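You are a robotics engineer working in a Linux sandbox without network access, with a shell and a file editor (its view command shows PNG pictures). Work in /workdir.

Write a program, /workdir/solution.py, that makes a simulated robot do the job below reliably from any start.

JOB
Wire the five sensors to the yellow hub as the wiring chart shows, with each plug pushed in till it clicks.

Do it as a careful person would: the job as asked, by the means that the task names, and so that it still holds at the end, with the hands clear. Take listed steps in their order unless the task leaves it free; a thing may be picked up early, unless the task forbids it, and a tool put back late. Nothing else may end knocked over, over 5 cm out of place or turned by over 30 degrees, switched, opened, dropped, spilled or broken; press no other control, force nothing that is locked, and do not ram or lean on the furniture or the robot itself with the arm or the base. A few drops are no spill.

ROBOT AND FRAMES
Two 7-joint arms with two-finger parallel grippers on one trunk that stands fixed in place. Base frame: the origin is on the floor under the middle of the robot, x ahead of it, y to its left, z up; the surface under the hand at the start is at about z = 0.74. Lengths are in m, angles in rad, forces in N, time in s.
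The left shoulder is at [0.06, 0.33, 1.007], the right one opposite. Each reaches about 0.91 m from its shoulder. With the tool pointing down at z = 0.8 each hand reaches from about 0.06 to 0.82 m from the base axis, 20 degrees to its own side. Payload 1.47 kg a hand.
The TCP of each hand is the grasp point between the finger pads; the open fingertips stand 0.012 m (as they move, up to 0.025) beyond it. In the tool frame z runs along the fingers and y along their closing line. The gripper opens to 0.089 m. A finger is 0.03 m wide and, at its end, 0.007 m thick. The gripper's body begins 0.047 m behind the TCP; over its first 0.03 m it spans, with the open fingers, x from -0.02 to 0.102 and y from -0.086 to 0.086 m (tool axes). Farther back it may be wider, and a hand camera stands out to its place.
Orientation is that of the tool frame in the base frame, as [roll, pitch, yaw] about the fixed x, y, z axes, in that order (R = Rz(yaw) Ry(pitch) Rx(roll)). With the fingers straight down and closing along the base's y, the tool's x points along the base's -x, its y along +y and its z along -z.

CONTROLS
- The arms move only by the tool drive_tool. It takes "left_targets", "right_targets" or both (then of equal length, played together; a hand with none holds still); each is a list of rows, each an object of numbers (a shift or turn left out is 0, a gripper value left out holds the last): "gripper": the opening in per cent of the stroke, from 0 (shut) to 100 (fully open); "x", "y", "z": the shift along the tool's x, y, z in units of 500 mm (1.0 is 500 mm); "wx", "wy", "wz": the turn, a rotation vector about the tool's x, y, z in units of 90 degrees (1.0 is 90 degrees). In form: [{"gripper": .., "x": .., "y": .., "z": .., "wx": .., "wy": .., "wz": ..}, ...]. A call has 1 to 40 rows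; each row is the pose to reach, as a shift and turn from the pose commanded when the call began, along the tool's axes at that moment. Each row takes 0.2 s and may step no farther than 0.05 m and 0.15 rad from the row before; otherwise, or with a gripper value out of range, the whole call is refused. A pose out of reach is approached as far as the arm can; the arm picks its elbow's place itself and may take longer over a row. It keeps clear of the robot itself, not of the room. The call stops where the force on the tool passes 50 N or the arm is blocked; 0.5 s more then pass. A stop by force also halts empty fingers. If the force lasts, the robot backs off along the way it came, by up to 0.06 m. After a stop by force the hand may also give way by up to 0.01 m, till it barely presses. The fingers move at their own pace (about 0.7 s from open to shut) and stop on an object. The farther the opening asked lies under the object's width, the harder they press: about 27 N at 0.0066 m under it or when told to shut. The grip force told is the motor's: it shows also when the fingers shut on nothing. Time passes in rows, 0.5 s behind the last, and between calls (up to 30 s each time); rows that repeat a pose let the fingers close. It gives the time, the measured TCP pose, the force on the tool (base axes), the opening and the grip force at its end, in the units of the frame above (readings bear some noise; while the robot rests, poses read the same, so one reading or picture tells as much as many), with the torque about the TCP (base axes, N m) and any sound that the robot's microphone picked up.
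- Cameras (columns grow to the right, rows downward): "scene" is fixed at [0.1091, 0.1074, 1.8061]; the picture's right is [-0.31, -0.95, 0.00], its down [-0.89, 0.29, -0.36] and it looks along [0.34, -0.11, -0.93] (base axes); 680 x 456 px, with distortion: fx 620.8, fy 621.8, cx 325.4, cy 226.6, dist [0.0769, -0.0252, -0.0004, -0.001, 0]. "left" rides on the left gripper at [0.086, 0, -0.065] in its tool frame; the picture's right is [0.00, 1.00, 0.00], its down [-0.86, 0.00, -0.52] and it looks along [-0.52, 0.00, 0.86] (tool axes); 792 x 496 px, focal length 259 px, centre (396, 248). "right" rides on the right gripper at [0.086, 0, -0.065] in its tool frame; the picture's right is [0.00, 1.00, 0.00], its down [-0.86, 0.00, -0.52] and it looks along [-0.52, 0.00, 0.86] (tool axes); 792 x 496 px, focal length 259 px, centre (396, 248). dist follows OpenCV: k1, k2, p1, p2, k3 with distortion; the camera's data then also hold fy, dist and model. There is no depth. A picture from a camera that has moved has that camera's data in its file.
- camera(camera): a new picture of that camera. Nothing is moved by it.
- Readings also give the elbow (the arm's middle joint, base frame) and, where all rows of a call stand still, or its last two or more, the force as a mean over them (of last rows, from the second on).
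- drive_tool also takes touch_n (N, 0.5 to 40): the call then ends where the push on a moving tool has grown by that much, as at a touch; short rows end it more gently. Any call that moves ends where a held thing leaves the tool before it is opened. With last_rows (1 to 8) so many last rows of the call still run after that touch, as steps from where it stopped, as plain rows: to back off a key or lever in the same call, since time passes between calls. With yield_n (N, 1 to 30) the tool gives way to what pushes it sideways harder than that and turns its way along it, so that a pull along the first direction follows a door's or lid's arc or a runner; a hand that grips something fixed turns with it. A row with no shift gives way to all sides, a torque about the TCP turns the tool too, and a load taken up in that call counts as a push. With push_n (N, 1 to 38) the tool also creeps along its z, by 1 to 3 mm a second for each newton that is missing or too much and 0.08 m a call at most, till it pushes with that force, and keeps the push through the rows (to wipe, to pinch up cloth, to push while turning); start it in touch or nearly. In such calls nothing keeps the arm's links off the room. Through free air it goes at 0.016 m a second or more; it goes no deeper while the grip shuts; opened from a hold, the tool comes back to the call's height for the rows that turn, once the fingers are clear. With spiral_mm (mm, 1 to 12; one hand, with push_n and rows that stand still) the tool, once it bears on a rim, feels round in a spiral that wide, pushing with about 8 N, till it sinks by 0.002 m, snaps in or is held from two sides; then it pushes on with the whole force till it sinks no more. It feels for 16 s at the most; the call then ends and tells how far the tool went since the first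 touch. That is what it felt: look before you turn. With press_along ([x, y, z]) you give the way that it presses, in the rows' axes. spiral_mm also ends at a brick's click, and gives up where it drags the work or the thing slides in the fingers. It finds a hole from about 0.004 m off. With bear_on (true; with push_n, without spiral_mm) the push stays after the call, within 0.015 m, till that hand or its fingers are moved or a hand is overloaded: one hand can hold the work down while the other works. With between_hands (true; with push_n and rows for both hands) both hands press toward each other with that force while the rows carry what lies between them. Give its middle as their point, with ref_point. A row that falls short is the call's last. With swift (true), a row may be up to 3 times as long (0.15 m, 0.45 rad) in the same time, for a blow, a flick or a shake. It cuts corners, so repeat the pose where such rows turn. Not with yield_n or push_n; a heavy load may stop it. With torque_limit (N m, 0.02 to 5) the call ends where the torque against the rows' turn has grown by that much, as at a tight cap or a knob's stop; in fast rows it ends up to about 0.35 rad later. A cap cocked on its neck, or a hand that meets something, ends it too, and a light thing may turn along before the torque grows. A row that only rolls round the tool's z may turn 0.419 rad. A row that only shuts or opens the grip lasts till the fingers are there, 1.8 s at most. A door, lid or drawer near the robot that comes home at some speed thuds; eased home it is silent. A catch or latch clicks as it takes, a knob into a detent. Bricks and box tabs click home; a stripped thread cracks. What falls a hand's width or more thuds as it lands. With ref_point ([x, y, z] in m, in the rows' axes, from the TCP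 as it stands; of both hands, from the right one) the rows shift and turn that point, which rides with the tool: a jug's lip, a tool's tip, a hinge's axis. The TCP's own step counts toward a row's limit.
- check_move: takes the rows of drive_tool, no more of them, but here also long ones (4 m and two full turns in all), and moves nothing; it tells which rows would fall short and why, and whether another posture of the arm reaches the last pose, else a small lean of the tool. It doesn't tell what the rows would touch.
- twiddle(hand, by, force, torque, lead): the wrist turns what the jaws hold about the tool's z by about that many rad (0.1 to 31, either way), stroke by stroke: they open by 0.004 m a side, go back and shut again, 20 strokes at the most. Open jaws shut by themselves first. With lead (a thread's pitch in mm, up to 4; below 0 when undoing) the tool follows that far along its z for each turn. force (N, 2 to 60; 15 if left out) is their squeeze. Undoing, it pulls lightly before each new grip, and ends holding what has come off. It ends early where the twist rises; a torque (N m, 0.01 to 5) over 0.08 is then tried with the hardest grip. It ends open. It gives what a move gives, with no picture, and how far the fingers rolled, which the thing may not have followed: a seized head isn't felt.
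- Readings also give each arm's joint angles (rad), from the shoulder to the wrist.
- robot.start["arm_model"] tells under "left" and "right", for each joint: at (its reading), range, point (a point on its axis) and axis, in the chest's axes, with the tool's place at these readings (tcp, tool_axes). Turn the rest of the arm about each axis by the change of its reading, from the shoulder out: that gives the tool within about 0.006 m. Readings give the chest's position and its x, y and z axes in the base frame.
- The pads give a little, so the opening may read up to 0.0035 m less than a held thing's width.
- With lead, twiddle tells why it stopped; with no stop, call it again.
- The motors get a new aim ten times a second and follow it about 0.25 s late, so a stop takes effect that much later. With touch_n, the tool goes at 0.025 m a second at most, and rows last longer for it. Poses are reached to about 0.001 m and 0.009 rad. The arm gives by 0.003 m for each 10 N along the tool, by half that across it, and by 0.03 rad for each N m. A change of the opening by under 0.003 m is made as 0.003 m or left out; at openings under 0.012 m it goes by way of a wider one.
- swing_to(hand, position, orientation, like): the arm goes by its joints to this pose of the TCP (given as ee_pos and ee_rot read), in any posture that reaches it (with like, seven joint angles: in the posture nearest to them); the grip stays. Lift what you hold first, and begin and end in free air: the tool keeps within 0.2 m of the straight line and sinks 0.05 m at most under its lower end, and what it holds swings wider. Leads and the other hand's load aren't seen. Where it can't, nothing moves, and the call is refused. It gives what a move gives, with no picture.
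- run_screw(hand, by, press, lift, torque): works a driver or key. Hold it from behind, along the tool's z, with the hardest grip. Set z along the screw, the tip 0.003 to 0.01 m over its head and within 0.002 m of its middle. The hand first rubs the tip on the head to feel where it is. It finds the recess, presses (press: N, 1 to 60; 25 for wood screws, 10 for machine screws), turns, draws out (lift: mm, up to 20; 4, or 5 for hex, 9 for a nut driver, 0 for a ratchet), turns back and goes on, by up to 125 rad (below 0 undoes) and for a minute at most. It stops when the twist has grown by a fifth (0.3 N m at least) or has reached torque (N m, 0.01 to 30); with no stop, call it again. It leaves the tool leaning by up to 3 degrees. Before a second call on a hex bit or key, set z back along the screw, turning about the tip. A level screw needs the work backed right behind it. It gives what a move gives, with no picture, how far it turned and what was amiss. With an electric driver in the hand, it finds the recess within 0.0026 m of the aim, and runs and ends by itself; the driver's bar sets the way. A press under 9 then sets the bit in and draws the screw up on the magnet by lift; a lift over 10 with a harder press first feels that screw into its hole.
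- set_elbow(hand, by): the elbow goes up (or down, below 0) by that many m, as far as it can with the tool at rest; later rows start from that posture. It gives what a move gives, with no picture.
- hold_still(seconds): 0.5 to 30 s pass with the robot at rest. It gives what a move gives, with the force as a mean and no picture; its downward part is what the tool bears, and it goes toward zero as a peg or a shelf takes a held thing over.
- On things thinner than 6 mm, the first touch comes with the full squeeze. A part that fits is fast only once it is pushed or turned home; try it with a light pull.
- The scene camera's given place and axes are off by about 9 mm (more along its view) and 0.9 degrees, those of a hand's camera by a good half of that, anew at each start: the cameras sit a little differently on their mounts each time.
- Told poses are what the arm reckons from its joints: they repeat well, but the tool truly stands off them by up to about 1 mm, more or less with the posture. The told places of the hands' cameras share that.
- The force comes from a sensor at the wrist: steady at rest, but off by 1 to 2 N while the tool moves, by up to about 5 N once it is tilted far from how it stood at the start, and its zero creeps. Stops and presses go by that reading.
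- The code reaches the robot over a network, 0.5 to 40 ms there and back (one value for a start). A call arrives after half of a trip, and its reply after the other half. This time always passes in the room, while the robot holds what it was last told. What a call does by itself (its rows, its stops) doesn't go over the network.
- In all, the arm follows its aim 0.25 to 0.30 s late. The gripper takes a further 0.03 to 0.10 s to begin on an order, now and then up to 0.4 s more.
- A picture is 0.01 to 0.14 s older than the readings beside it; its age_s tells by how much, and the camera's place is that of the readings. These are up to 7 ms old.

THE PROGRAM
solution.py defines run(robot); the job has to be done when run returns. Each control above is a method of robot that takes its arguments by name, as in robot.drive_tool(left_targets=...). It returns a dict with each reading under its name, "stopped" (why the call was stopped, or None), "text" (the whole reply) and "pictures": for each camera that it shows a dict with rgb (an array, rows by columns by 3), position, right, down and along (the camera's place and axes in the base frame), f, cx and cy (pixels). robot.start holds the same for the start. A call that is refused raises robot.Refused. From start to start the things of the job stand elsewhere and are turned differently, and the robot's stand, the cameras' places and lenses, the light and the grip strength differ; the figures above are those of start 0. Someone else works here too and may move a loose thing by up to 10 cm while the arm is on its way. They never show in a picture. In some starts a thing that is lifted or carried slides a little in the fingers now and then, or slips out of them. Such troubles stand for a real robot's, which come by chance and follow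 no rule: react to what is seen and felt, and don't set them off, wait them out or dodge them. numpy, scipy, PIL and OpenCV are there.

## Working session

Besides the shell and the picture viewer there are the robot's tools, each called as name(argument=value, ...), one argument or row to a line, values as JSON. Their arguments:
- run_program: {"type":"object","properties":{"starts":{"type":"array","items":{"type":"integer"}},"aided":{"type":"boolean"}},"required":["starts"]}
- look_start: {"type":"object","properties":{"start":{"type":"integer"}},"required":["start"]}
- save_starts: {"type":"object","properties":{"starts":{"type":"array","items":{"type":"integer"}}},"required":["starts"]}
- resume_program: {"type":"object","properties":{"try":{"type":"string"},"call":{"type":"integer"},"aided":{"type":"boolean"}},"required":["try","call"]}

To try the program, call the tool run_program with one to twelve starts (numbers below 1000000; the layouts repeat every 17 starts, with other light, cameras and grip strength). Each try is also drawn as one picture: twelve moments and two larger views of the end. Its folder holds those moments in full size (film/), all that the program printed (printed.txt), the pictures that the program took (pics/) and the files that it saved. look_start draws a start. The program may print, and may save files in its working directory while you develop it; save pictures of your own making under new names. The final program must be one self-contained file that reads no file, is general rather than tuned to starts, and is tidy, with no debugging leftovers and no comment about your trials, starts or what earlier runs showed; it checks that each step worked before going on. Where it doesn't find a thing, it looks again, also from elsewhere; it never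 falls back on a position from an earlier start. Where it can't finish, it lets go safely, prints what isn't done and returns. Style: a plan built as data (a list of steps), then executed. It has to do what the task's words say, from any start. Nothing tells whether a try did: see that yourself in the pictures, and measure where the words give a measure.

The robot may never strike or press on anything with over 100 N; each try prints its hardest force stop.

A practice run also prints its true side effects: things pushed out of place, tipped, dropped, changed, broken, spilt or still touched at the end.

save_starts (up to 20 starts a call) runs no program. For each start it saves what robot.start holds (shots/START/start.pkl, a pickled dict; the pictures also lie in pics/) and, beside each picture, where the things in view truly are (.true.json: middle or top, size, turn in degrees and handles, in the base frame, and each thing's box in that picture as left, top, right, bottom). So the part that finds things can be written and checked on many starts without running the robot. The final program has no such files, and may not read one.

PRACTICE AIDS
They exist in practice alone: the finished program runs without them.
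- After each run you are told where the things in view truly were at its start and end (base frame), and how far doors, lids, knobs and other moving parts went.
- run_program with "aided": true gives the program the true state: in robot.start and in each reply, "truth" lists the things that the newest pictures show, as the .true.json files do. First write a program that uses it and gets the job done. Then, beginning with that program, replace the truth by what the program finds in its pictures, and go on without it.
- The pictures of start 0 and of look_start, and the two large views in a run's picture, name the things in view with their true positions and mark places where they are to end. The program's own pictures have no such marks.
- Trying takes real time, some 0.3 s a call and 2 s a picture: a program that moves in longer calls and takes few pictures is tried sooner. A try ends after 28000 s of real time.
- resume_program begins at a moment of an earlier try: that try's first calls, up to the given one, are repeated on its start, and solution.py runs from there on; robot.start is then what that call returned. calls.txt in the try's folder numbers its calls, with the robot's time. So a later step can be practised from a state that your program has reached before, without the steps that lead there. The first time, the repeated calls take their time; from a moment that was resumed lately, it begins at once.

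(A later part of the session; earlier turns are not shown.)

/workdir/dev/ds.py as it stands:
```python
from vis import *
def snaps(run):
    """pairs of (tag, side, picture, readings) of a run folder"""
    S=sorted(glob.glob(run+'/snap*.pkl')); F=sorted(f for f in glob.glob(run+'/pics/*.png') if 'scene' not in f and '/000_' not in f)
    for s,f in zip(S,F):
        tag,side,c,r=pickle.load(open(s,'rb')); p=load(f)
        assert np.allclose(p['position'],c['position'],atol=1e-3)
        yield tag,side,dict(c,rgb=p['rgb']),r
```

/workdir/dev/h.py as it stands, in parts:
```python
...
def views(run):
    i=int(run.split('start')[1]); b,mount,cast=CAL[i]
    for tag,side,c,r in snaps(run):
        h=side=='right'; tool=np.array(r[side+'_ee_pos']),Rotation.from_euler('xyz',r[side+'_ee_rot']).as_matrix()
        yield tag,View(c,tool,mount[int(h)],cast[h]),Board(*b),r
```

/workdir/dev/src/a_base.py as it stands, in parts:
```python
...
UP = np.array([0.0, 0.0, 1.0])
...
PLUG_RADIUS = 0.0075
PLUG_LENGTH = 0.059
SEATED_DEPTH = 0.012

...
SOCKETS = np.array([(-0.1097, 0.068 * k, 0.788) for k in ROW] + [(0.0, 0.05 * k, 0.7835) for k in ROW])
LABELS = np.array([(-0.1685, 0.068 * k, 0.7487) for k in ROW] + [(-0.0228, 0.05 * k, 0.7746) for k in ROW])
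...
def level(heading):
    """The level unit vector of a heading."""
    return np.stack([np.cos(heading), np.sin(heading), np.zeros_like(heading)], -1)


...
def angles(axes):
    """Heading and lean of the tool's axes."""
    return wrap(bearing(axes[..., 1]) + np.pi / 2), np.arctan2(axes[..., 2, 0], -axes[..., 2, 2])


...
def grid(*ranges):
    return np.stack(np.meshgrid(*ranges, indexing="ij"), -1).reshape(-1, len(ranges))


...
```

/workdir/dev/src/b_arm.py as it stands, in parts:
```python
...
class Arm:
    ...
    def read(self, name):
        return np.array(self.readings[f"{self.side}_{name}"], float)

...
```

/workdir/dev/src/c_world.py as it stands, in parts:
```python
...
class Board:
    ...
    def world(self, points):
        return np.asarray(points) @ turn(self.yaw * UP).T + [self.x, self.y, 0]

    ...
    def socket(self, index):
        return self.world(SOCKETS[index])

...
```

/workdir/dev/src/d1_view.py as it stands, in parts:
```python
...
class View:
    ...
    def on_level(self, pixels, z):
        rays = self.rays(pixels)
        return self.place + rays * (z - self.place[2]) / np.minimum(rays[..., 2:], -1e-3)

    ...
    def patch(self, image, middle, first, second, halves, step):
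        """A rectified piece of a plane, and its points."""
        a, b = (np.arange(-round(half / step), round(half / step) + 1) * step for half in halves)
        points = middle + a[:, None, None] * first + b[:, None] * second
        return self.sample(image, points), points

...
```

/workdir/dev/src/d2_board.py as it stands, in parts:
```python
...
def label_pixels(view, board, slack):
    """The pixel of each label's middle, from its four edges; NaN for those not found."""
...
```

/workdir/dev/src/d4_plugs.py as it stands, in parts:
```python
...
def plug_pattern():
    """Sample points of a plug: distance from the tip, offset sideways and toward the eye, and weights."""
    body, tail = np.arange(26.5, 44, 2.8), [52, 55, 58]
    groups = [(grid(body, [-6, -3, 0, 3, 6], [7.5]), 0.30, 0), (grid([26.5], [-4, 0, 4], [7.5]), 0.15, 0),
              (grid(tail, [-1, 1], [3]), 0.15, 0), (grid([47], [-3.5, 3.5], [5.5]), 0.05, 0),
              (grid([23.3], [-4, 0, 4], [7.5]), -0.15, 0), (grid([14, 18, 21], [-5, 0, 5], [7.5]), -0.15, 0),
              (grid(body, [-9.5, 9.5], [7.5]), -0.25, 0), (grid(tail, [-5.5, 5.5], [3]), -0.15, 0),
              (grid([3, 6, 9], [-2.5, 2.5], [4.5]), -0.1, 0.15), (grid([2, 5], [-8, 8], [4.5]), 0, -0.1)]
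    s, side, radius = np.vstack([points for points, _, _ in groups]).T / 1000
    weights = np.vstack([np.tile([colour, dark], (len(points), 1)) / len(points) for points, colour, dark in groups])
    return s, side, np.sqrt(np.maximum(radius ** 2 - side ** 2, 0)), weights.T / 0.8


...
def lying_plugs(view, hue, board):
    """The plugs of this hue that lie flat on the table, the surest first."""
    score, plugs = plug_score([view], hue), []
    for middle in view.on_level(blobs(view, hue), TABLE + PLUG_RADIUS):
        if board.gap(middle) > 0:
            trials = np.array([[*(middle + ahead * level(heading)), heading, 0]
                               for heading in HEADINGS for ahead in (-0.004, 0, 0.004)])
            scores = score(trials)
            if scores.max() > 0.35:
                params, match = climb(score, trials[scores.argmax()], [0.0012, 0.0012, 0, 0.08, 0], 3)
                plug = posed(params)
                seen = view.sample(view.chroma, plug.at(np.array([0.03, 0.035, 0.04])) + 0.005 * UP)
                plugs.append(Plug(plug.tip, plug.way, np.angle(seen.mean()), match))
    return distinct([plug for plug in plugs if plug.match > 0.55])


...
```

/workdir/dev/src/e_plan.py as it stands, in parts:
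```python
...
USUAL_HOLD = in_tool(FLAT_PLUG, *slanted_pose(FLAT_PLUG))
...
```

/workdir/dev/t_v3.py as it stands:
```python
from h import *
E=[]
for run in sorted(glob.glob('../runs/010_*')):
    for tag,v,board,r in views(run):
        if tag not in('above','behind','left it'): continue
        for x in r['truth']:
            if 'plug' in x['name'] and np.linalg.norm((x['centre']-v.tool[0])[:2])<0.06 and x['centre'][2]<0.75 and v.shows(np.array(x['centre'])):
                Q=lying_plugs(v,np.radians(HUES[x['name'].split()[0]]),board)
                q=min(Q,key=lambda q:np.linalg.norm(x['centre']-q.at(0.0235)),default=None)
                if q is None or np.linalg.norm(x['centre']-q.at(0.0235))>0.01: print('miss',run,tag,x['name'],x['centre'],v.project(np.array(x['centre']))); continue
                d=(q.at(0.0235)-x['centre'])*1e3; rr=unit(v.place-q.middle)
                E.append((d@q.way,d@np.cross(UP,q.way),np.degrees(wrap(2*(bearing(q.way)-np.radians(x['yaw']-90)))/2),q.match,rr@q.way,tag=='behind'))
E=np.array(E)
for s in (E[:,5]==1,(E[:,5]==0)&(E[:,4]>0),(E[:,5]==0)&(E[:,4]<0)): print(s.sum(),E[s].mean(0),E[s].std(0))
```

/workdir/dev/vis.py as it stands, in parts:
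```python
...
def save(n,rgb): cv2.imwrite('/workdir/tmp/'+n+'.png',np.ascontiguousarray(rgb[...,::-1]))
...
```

View /workdir/tmp/a.png

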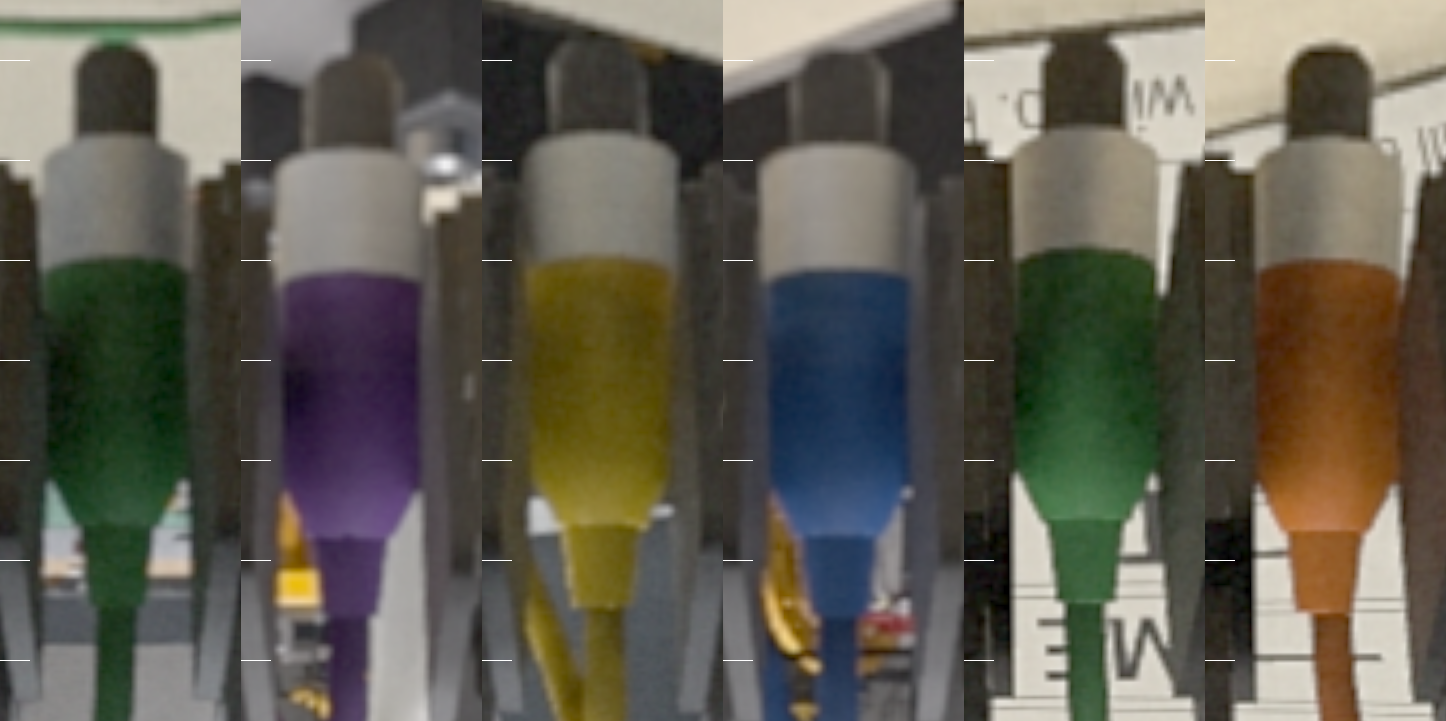

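```bash
cd /workdir/dev; python3 - <<'E'
s=open('src/d4_plugs.py').read()
a=s.index('    body, tail = '); b=s.index('    s, side, radius')
s=s[:a]+'''    body, tail = np.arange(24.5, 40, 2.5), [49, 52, 55]
    groups = [(grid(body, [-6, -3, 0, 3, 6], [7.5]), 0.30, 0), (grid([24.5], [-4, 0, 4], [7.5]), 0.15, 0),
              (grid(tail, [-1, 1], [3]), 0.15, 0), (grid([44], [-3.5, 3.5], [5.5]), 0.05, 0),
              (grid([21.3], [-4, 0, 4], [7.5]), -0.15, 0), (grid([13, 16, 19], [-5, 0, 5], [7.5]), -0.15, 0),
              (grid(body, [-9.5, 9.5], [7.5]), -0.25, 0), (grid(tail, [-5.5, 5.5], [3]), -0.15, 0),
              (grid([2, 5, 8], [-2.5, 2.5], [4.5]), -0.1, 0.15), (grid([2, 5], [-8, 8], [4.5]), 0, -0.1)]
'''+s[b:]
s=s.replace('0.036','0.033').replace('[0.03, 0.035, 0.04]','[0.028, 0.033, 0.038]')
open('src/d4_plugs.py','w').write(s)
s=open('src/a_base.py').read()
s=s.replace("PLUG_LENGTH = 0.059\nSEATED_DEPTH = 0.012","NUT = (0.011, 0.023)\nSEATED_DEPTH = 0.011")
open('src/a_base.py','w').write(s)
E
python3 t_v3.py 2>/dev/null; cat > t_v5.py <<'E'
from h import *
ims=[]
for run in sorted(glob.glob('../runs/010_*')):
    for tag,v,board,r in views(run):
        if tag!='hover': continue
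        tip=v.tool[0]+v.tool[1]@USUAL_HOLD.tip; k=np.linalg.norm(board.world(SOCKETS)-tip,axis=1).argmin()
        hd=angles(v.tool[1])[0]; u=level(hd); w=np.cross(UP,u)
        px=label_pixels(v,board,5); L=board.world(LABELS); ok=np.isfinite(px[:,0])
        d=np.array([v.on_level(p,l[2])-l for p,l in zip(px[ok],L[ok])]).reshape(-1,3)
        print(k,round(np.degrees(hd)),np.flatnonzero(ok),np.round(d@u*1e3,1),np.round(d@w*1e3,1))
        im=np.stack([v.patch(v.rgb[...,c],board.socket(k),u,w,(0.012,0.012),0.0001)[0] for c in range(3)],-1)
        im=np.ascontiguousarray(np.clip((im/255)**0.7*255,0,255).astype(np.uint8)); cv2.drawMarker(im,(120,120),(255,0,0),markerSize=10); ims.append(im)
vis.save('a',vis.grid(ims,6))
E
python3 t_v5.py
```

```text
0 [nan nan nan nan nan nan] [nan nan nan nan nan nan]
27 [ 0.71  -0.001 -0.94   0.877  0.417  0.   ] [0.908 0.568 1.22  0.023 0.039 0.   ]
22 [ 0.78  -0.668 -0.62   0.913 -0.422  0.   ] [0.63  0.79  1.235 0.02  0.023 0.   ]
6 -90 [5 6 7] [ 0.6  0.3 -0.1] [0.6 0.5 0.4]
9 -50 [7 8 9] [ 0.6 -0.2 -0.2] [0.9 0.7 0.9]
2 60 [1 2 7 8] [0.  1.3 0.1 0.2] [ 1.1 -0.2  0.3  0.3]
0 30 [5 6 7 8 9] [ 0.1  0.1  0.2  0.3 -0. ] [0.4 0.7 1.  1.4 1.5]
7 -120 [1 5 6 7 8] [ 0.2  1.   0.3  0.1 -0.3] [ 0.9  0.7  0.6  0.1 -0.2]
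4 -40 [5 6 8 9] [-0.5 -0.5 -0.3 -0.5] [0.6 0.8 0.8 0.6]
6 160 [5 6 7 8 9] [0.5 0.7 0.9 1.1 1.3] [ 0.4  0.1 -0.1 -0.5 -0.8]
5 140 [5 6 7 8 9] [0.2 0.5 0.9 1.4 1.8] [-1.2 -1.4 -1.6 -2.  -2.5]
4 -40 [5 6 7 8 9] [-0.8 -0.8 -0.9 -0.9 -0.9] [0.4 0.4 0.4 0.4 0.4]
5 150 [5 6 7 8 9] [1.3 1.7 2.2 2.6 3.1] [ 0.3 -0.1 -0.6 -1.  -1.6]
1 160 [1 2 3 4 5 7 8 9] [1.3 1.9 2.5 3.2 3.6 5.2 5.9 6.3] [-0.2 -0.8 -1.7 -2.8  1.3 -0.1 -1.2 -2.5]
9 -150 [5 6 7 8 9] [-0.5 -0.5 -0.4 -0.4 -0.4] [-0.8 -0.6 -0.3 -0.1  0.1]
0 30 [5 6 7 8 9] [-0.5 -0.4  0.5  1.2  1.9] [1.8 3.  3.8 5.  6.2]
4 -30 [3 5 6 7 8 9] [ 0.  -0.  -0.1 -0.3 -0.3 -0.3] [-2.8 -1.3 -1.1 -0.8 -0.7 -0.7]
```

View /workdir/tmp/a.png

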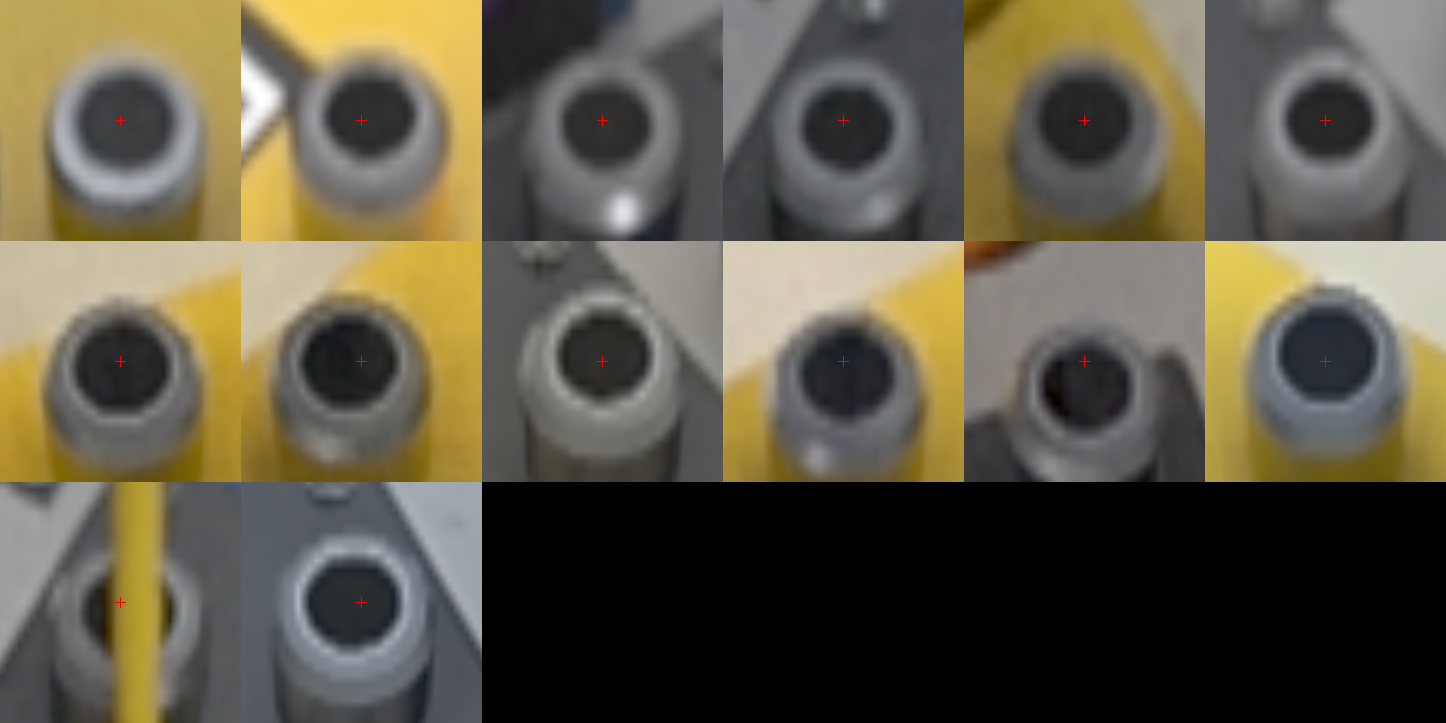

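```bash
cd /workdir; ls -la dev dev/src; wc -l dev/src/*; cat dev/build.sh
```

```text
dev:
total 240
drwxr-xr-x 3 agent agent   4096 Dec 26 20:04 .
drwxr-xr-x 8 agent agent   4096 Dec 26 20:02 ..
-rwxr-xr-x 1 agent agent    231 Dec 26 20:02 build.sh
-rw-r--r-- 1 agent agent 135252 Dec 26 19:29 cal.pkl
-rw-r--r-- 1 agent agent   5012 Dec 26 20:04 cal2.pkl
-rw-r--r-- 1 agent agent    429 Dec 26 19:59 ds.py
-rw-r--r-- 1 agent agent   1331 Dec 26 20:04 h.py
-rw-r--r-- 1 agent agent   2117 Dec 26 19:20 kin.py
-rw-r--r-- 1 agent agent   3463 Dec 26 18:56 lib0.py
drwxr-xr-x 2 agent agent   4096 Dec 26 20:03 src
-rw-r--r-- 1 agent agent   4878 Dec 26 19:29 t_cal.py
-rw-r--r-- 1 agent agent   1665 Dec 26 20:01 t_col.py
-rw-r--r-- 1 agent agent   1155 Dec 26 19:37 t_dry.py
-rw-r--r-- 1 agent agent   1124 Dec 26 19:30 t_fing.py
-rw-r--r-- 1 agent agent   1677 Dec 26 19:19 t_hub.py
-rw-r--r-- 1 agent agent    555 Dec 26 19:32 t_lay.py
-rw-r--r-- 1 agent agent   1047 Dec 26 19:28 t_model.py
-rw-r--r-- 1 agent agent    810 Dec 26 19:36 t_reach.py
-rw-r--r-- 1 agent agent   1423 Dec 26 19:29 t_sock.py
-rw-r--r-- 1 agent agent   1315 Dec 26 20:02 t_v1.py
-rw-r--r-- 1 agent agent   1233 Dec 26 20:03 t_v2.py
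-rw-r--r-- 1 agent agent   1027 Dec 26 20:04 t_v3.py
-rw-r--r-- 1 agent agent   1194 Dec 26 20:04 t_v4.py
-rw-r--r-- 1 agent agent    871 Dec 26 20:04 t_v5.py
-rw-r--r-- 1 agent agent   1580 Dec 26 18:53 vis.py

dev/src:
total 76
drwxr-xr-x 2 agent agent 4096 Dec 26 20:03 .
drwxr-xr-x 3 agent agent 4096 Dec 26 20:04 ..
-rw-r--r-- 1 agent agent 3229 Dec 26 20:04 a_base.py
-rw-r--r-- 1 agent agent 7108 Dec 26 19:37 b_arm.py
-rw-r--r-- 1 agent agent 3706 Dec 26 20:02 c_world.py
-rw-r--r-- 1 agent agent 3796 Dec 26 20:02 d1_view.py
-rw-r--r-- 1 agent agent 6485 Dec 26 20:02 d2_board.py
-rw-r--r-- 1 agent agent 4251 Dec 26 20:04 d4_plugs.py
-rw-r--r-- 1 agent agent 3104 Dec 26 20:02 e_plan.py
-rw-r--r-- 1 agent agent 8654 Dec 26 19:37 f_steps.py
-rw-r--r-- 1 agent agent 3195 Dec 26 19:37 z_exp.py
-rw-r--r-- 1 agent agent 2327 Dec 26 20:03 z_head.py
-rw-r--r-- 1 agent agent 3883 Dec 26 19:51 z_ins.py
-rw-r--r-- 1 agent agent 1036 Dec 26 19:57 z_pos.py
  102 dev/src/a_base.py
  151 dev/src/b_arm.py
   99 dev/src/c_world.py
   87 dev/src/d1_view.py
  119 dev/src/d2_board.py
   80 dev/src/d4_plugs.py
   85 dev/src/e_plan.py
  168 dev/src/f_steps.py
   51 dev/src/z_exp.py
   33 dev/src/z_head.py
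   61 dev/src/z_ins.py
   17 dev/src/z_pos.py
 1053 total
#!/bin/bash
# usage: build.sh tail.py  -> /workdir/solution.py
cd /workdir/dev/src; cat [a-g]*_*.py "$@" > /workdir/solution.py; python3 -m py_compile /workdir/solution.py && wc -l /workdir/solution.py; rm -rf /workdir/__pycache__
```

```bash
cd /workdir; cat dev/src/a_base.py dev/src/b_arm.py dev/src/c_world.py
```

```text
"""Wire five sensors to the yellow hub as the wiring chart shows.

Every hand pose used here keeps the closing line level, so it is given by a place, a heading (where
the hand camera stands, seen from the fingers) and a lean (fingers toward the camera's side if > 0).
"""
from dataclasses import dataclass, field
from functools import cached_property

import cv2
import numpy as np
from scipy.ndimage import gaussian_filter1d, map_coordinates
from scipy.optimize import least_squares, linear_sum_assignment
from scipy.spatial.transform import Rotation

UP = np.array([0.0, 0.0, 1.0])
TABLE = 0.74

# The plug, measured from its tip.
PLUG_RADIUS = 0.0075
NUT = (0.011, 0.023)
SEATED_DEPTH = 0.011

# The board in its own frame: the origin lies under the middle port, x points away from the robot.
ROW = np.arange(2.0, -3.0, -1.0)
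SOCKETS = np.array([(-0.1097, 0.068 * k, 0.788) for k in ROW] + [(0.0, 0.05 * k, 0.7835) for k in ROW])
LABELS = np.array([(-0.1685, 0.068 * k, 0.7487) for k in ROW] + [(-0.0228, 0.05 * k, 0.7746) for k in ROW])
LABEL_HALVES = [(0.009, 0.0265)] * 5 + [(0.009, 0.0095)] * 5
PLATE = (-0.194, 0.035, -0.18, 0.18, 0.7485)
HUB = (-0.038, 0.016, -0.133, 0.133, 0.775)
SENSORS = [(-0.146, -0.095, y - 0.016, y + 0.016, 0.781) for y in SOCKETS[:5, 1]]

# The hand in its tool frame.
STROKE = 0.089
FINGER_END = 0.0253
FINGER_HALF = 0.015


class Trouble(Exception):
    """A move or a check did not work out."""


def unit(v):
    v = np.asarray(v, float)
    return v / np.linalg.norm(v, axis=-1, keepdims=True)


def turn(vector):
    return Rotation.from_rotvec(vector).as_matrix()


def wrap(angle):
    return (angle + np.pi) % (2 * np.pi) - np.pi


def level(heading):
    """The level unit vector of a heading."""
    return np.stack([np.cos(heading), np.sin(heading), np.zeros_like(heading)], -1)


def bearing(v):
    return np.arctan2(v[..., 1], v[..., 0])


def frame(heading, lean):
    """The tool's axes as columns."""
    heading, lean = np.broadcast_arrays(np.asarray(heading, float), np.asarray(lean, float))
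    ahead, s, c = level(heading), np.sin(lean)[..., None], np.cos(lean)[..., None]
    x, z = c * ahead + s * UP, s * ahead - c * UP
    return np.stack([x, np.cross(z, x), z], -1)


def angles(axes):
    """Heading and lean of the tool's axes."""
    return wrap(bearing(axes[..., 1]) + np.pi / 2), np.arctan2(axes[..., 2, 0], -axes[..., 2, 2])


def apply(axes, v):
    return np.einsum("...ij,...j->...i", axes, v)


def grid(*ranges):
    return np.stack(np.meshgrid(*ranges, indexing="ij"), -1).reshape(-1, len(ranges))


def spread(low, high, step):
    return np.linspace(low, high, int(np.ceil((high - low) / step)) + 1)


def climb(score, start, steps, halvings=4):
    """Pattern search: the parameters near start with the best score, and that score."""
    best, steps = np.array(start, float), np.array(steps, float)
    moves = grid(*[[0, -1, 1] if step else [0] for step in steps])
    for _ in range(60):
        scores = score(best + moves * steps)
        best += moves[scores.argmax()] * steps
        if scores.argmax() == 0:
            steps, halvings = steps / 2, halvings - 1
            if halvings < 0:
                break
    return best, scores.max()


# ---------------------------------------------------------------- arms

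class Chain:
    """Kinematics of one arm, for many postures at once."""

    REST = np.array([0.5, 0.3, -0.3, 1.7, 0.0, 1.3, 0.0])
    STIFFNESS = np.array([0.3, 0.1, 0.6, 0.0, 0.3, 0.05, 0.0])
    MARGIN_LOW = np.array([0.4, 0.4, 0.4, 0.7, 0.4, 0.4, 0.45])
    MARGIN_HIGH = np.array([0.4, 0.4, 0.4, 0.4, 0.4, 0.4, 0.45])

    def __init__(self, start, side):
        model = start["arm_model"][side]
        chest, origin = np.array(start["chest axes"], float).T, np.array(start["chest position"], float)
        self.at = np.array(model["at"])
        self.low, self.high = np.array(model["range"]).T
        self.points = np.array(model["point"]) @ chest.T + origin
        self.axes = unit(np.array(model["axis"]) @ chest.T)
        self.tcp = chest @ model["tcp"] + origin
        self.tool = Rotation.from_matrix(chest @ np.array(model["tool_axes"]).T).as_matrix()
        self.skew = np.array([np.cross(np.eye(3), axis) for axis in self.axes])

    def forward(self, q):
        """Tool place, tool axes, joint places and joint axes."""
        d = np.atleast_2d(q) - self.at
        rot, shift = np.tile(np.eye(3), (len(d), 1, 1)), np.zeros((len(d), 3))
        points, axes = np.empty((2, len(d), 7, 3))
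        s, c = np.sin(d)[..., None, None], 1 - np.cos(d)[..., None, None]
        for i, skew in enumerate(self.skew):
            points[:, i], axes[:, i] = rot @ self.points[i] + shift, rot @ self.axes[i]
            rot = rot @ (np.eye(3) + s[:, i] * skew + c[:, i] * (skew @ skew))
            shift = points[:, i] - rot @ self.points[i]
        return rot @ self.tcp + shift, rot @ self.tool, points, axes

    def excess(self, q):
        return q - np.clip(q, self.low + self.MARGIN_LOW, self.high - self.MARGIN_HIGH)

    def solve(self, places, axes, seeds, rounds=32):
        """Postures that reach the poses, and their strain (infinite where a pose is out of reach)."""
        q = np.array(np.broadcast_to(seeds, (len(places), 7)), float)
        for k in range(rounds):
            tcp, tool, points, hinges = self.forward(q)
            twist = Rotation.from_matrix(axes @ tool.transpose(0, 2, 1)).as_rotvec()
            miss = np.hstack([places - tcp, 0.2 * twist])
            columns = np.concatenate([np.cross(hinges, tcp[:, None] - points), 0.2 * hinges], 2)
            jacobian = columns.transpose(0, 2, 1)
            pull = (0.4 * self.STIFFNESS * (self.REST - q) - self.excess(q)) * (k < rounds - 6)
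            rest = (miss - apply(jacobian, pull))[..., None]
            step = pull + (columns @ np.linalg.solve(jacobian @ columns + 2e-4 * np.eye(6), rest))[..., 0]
            step *= np.minimum(1, 0.4 / (np.abs(step).max(1, keepdims=True) + 1e-9))
            q = np.clip(q + step, self.low + 0.08, self.high - 0.08)
        strain = (self.STIFFNESS * (q - self.REST) ** 2 + 12 * self.excess(q) ** 2).sum(1)
        return q, np.where(np.linalg.norm(miss, axis=1) < 0.001, strain, np.inf)

    def postures(self, places, axes):
        """Two postures a pose, one for each way round that the wrist may roll: index, posture, strain."""
        index = np.repeat(np.arange(len(places)), 2)
        seeds = np.tile(self.REST, (len(index), 1))
        seeds[:, 6] = np.tile([-2.2, 2.2], len(places))
        q, strain = self.solve(places[index], axes[index], seeds)
        keep = np.isfinite(strain)
        keep[1::2] &= ~keep[::2] | (np.abs(q[1::2] - q[::2]).max(1) > 0.5)
        return index[keep], q[keep], strain[keep]

    def yaw_between(self, a, b):
        """How far the heading turns on the way from one posture to another."""
        headings = np.unwrap(angles(self.forward(np.linspace(a, b, 16))[1])[0])
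        return headings[-1] - headings[0]


class Arm:
    """One arm with its gripper."""

    def __init__(self, robot, side, readings):
        self.robot, self.side, self.readings = robot, side, readings
        self.sign = 1 if side == "left" else -1
        self.chain = Chain(robot.start, side)
        self.sounds = []

    def read(self, name):
        return np.array(self.readings[f"{self.side}_{name}"], float)

    @property
    def place(self):
        return self.read("ee_pos")

    @property
    def axes(self):
        return Rotation.from_euler("xyz", self.read("ee_rot")).as_matrix()

    @property
    def joints(self):
        return self.read("joint angles")

    def call(self, control, **arguments):
        try:
            reply = getattr(self.robot, control)(**arguments)
        except self.robot.Refused as refusal:
            raise Trouble(f"{control} was refused: {refusal}") from None
        self.readings.update(reply)
        self.sounds.append(str(reply.get("heard") or ""))
        return reply

    def send(self, rows, **options):
        return self.call("drive_tool", **{f"{self.side}_targets": rows}, **options)

    def drive(self, *poses, step=0.04, swivel=0.13, opening=None, **options):
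        """Go through (place, axes) poses in straight lines. Returns why it stopped early, or None."""
        path, place, axes = [], self.place, self.axes
        for goal, goal_axes in poses:
            twist = Rotation.from_matrix(axes.T @ goal_axes).as_rotvec()
            count = int(max(np.linalg.norm(goal - place) / step, np.linalg.norm(twist) / swivel)) + 1
            path += [(place + (goal - place) * t, axes @ turn(twist * t)) for t in np.arange(1, count + 1) / count]
            place, axes = goal, goal_axes
        for first in range(0, len(path), 40):
            origin, inverse = self.place, self.axes.T
            rows = []
            for place, axes in path[first:first + 40]:
                twist = Rotation.from_matrix(inverse @ axes).as_rotvec()
                values = np.r_[inverse @ (place - origin) / 0.5, twist / (np.pi / 2)]
                rows.append(dict(zip(("x", "y", "z", "wx", "wy", "wz"), values.tolist())))
            if opening is not None:
                rows[0]["gripper"] = 100 * opening / STROKE
            stopped = self.send(rows, **options)["stopped"]
            if stopped:
                return stopped
        return None

    def go(self, *poses, **options):
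        """Like drive, but the last pose has to be reached."""
        stopped = self.drive(*poses, **options)
        if np.linalg.norm(self.place - poses[-1][0]) > 0.006:
            raise Trouble(f"the {self.side} hand fell short ({stopped})")

    def shift(self, by, **options):
        return self.drive((self.place + by, self.axes), **options)

    def swing(self, q):
        (place,), (axes,), _, _ = self.chain.forward(q)
        self.call("swing_to", hand=self.side, position=place.tolist(), like=q.tolist(),
                  orientation=Rotation.from_matrix(axes).as_euler("xyz").tolist())
        if np.linalg.norm(self.place - place) > 0.015:
            raise Trouble(f"the {self.side} arm did not finish its swing")

    def grip(self, opening):
        self.send([{"gripper": 100 * opening / STROKE}])

    @property
    def holds_plug(self):
        return 0.011 < self.read("width") < 0.0175


# ---------------------------------------------------------------- the things

@dataclass(eq=False)
class Plug:
    """Where a plug's tip is and which way it points."""
    tip: np.ndarray
    way: np.ndarray
    hue: float = 0.0
    match: float = 1.0

    def at(self, s):
        return self.tip - np.asarray(s)[..., None] * self.way

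    @property
    def middle(self):
        return self.at(0.028)

    def balls(self):
        return np.column_stack([self.at(spread(0.004, 0.05, 0.008)), np.full(7, PLUG_RADIUS)])


@dataclass(eq=False)
class Lead:
    """A lead: its loose plugs as last seen, and the sockets that it is in."""
    hue: float
    loose: list
    sockets: list = field(default_factory=list)


@dataclass
class Board:
    x: float
    y: float
    yaw: float

    def world(self, points):
        return np.asarray(points) @ turn(self.yaw * UP).T + [self.x, self.y, 0]

    def local(self, points):
        return (np.asarray(points) - [self.x, self.y, 0]) @ turn(self.yaw * UP)

    def socket(self, index):
        return self.world(SOCKETS[index])

    def balls(self):
        """The board's top faces and sockets as rows of x, y, z and radius."""
        tops = [grid(spread(x0, x1, 0.016), spread(y0, y1, 0.016), [z]) for x0, x1, y0, y1, z in [PLATE, HUB] + SENSORS]
        tops = np.vstack(tops)
        return np.vstack([np.column_stack([self.world(tops), np.zeros(len(tops))]),
                          np.column_stack([self.world(SOCKETS - 0.006 * UP), np.full(10, 0.007)])])

    def gap(self, points):
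        """How far points lie from the plate, seen from above."""
        xy = self.local(points)[..., :2]
        return np.linalg.norm(xy - np.clip(xy, PLATE[0:4:2], PLATE[1:4:2]), axis=-1)


def hand_boxes(opening):
    """The hand as boxes (low and high corners) in the half y > 0 of its tool frame."""
    h = opening / 2
    return np.array([
        [(-FINGER_HALF, h, 0.0), (FINGER_HALF, h + 0.009, FINGER_END)],
        [(-FINGER_HALF, h, -0.02), (FINGER_HALF, h + 0.017, 0.0)],
        [(-0.018, -1, -0.035), (0.018, h + 0.032, -0.02)],
        [(-0.022, -1, -0.08), (0.022, 0.055 + 0.7 * h, -0.035)],
        [(-0.038, -1, -0.15), (0.038, 0.055, -0.08)],
        [(-0.060, -1, -0.14), (0.0, 0.03, -0.095)],
        [(0.070, -1, -0.082), (0.102, 0.02, -0.049)],
        [(0.030, -1, -0.125), (0.092, 0.015, -0.075)],
        [(-0.048, -1, -0.29), (0.048, 0.055, -0.15)]])


def clearance(places, axes, opening, balls, reach=0.06):
    """The gap between the hand at each pose and the nearest of the balls, up to reach."""
    boxes = hand_boxes(opening).astype(np.float32)
    gaps = np.full(len(places), reach)
    for i, (place, tool) in enumerate(zip(places, axes)):
        local = ((balls[:, :3] - place) @ tool).astype(np.float32)
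        local[:, 1] = np.abs(local[:, 1])
        near = (local < [0.102 + reach, 0.09 + reach, FINGER_END + reach]).all(1) & (local[:, 0] > -0.06 - reach)
        if near.any():
            local = local[near, None]
            distance = np.linalg.norm(local - np.clip(local, boxes[:, 0], boxes[:, 1]), axis=2).min(1)
            gaps[i] = min(reach, (distance - balls[near, 3]).min())
    return gaps


def arm_clearance(chain, q, balls):
    """The gap between forearm and wrist in each posture and the table or the nearest of the balls."""
    points = chain.forward(q)[2]
    along = np.linspace(0, 1, 6)[:, None]
    bones = points[:, None, 3] * (1 - along) + points[:, None, 5] * along
    gaps = bones[..., 2].min(1) - TABLE
    high = balls[balls[:, 2] > TABLE + 0.06, :3]
    if len(high):
        gaps = np.minimum(gaps, np.linalg.norm(bones[:, :, None] - high, axis=3).min((1, 2)))
    return gaps - 0.065
```

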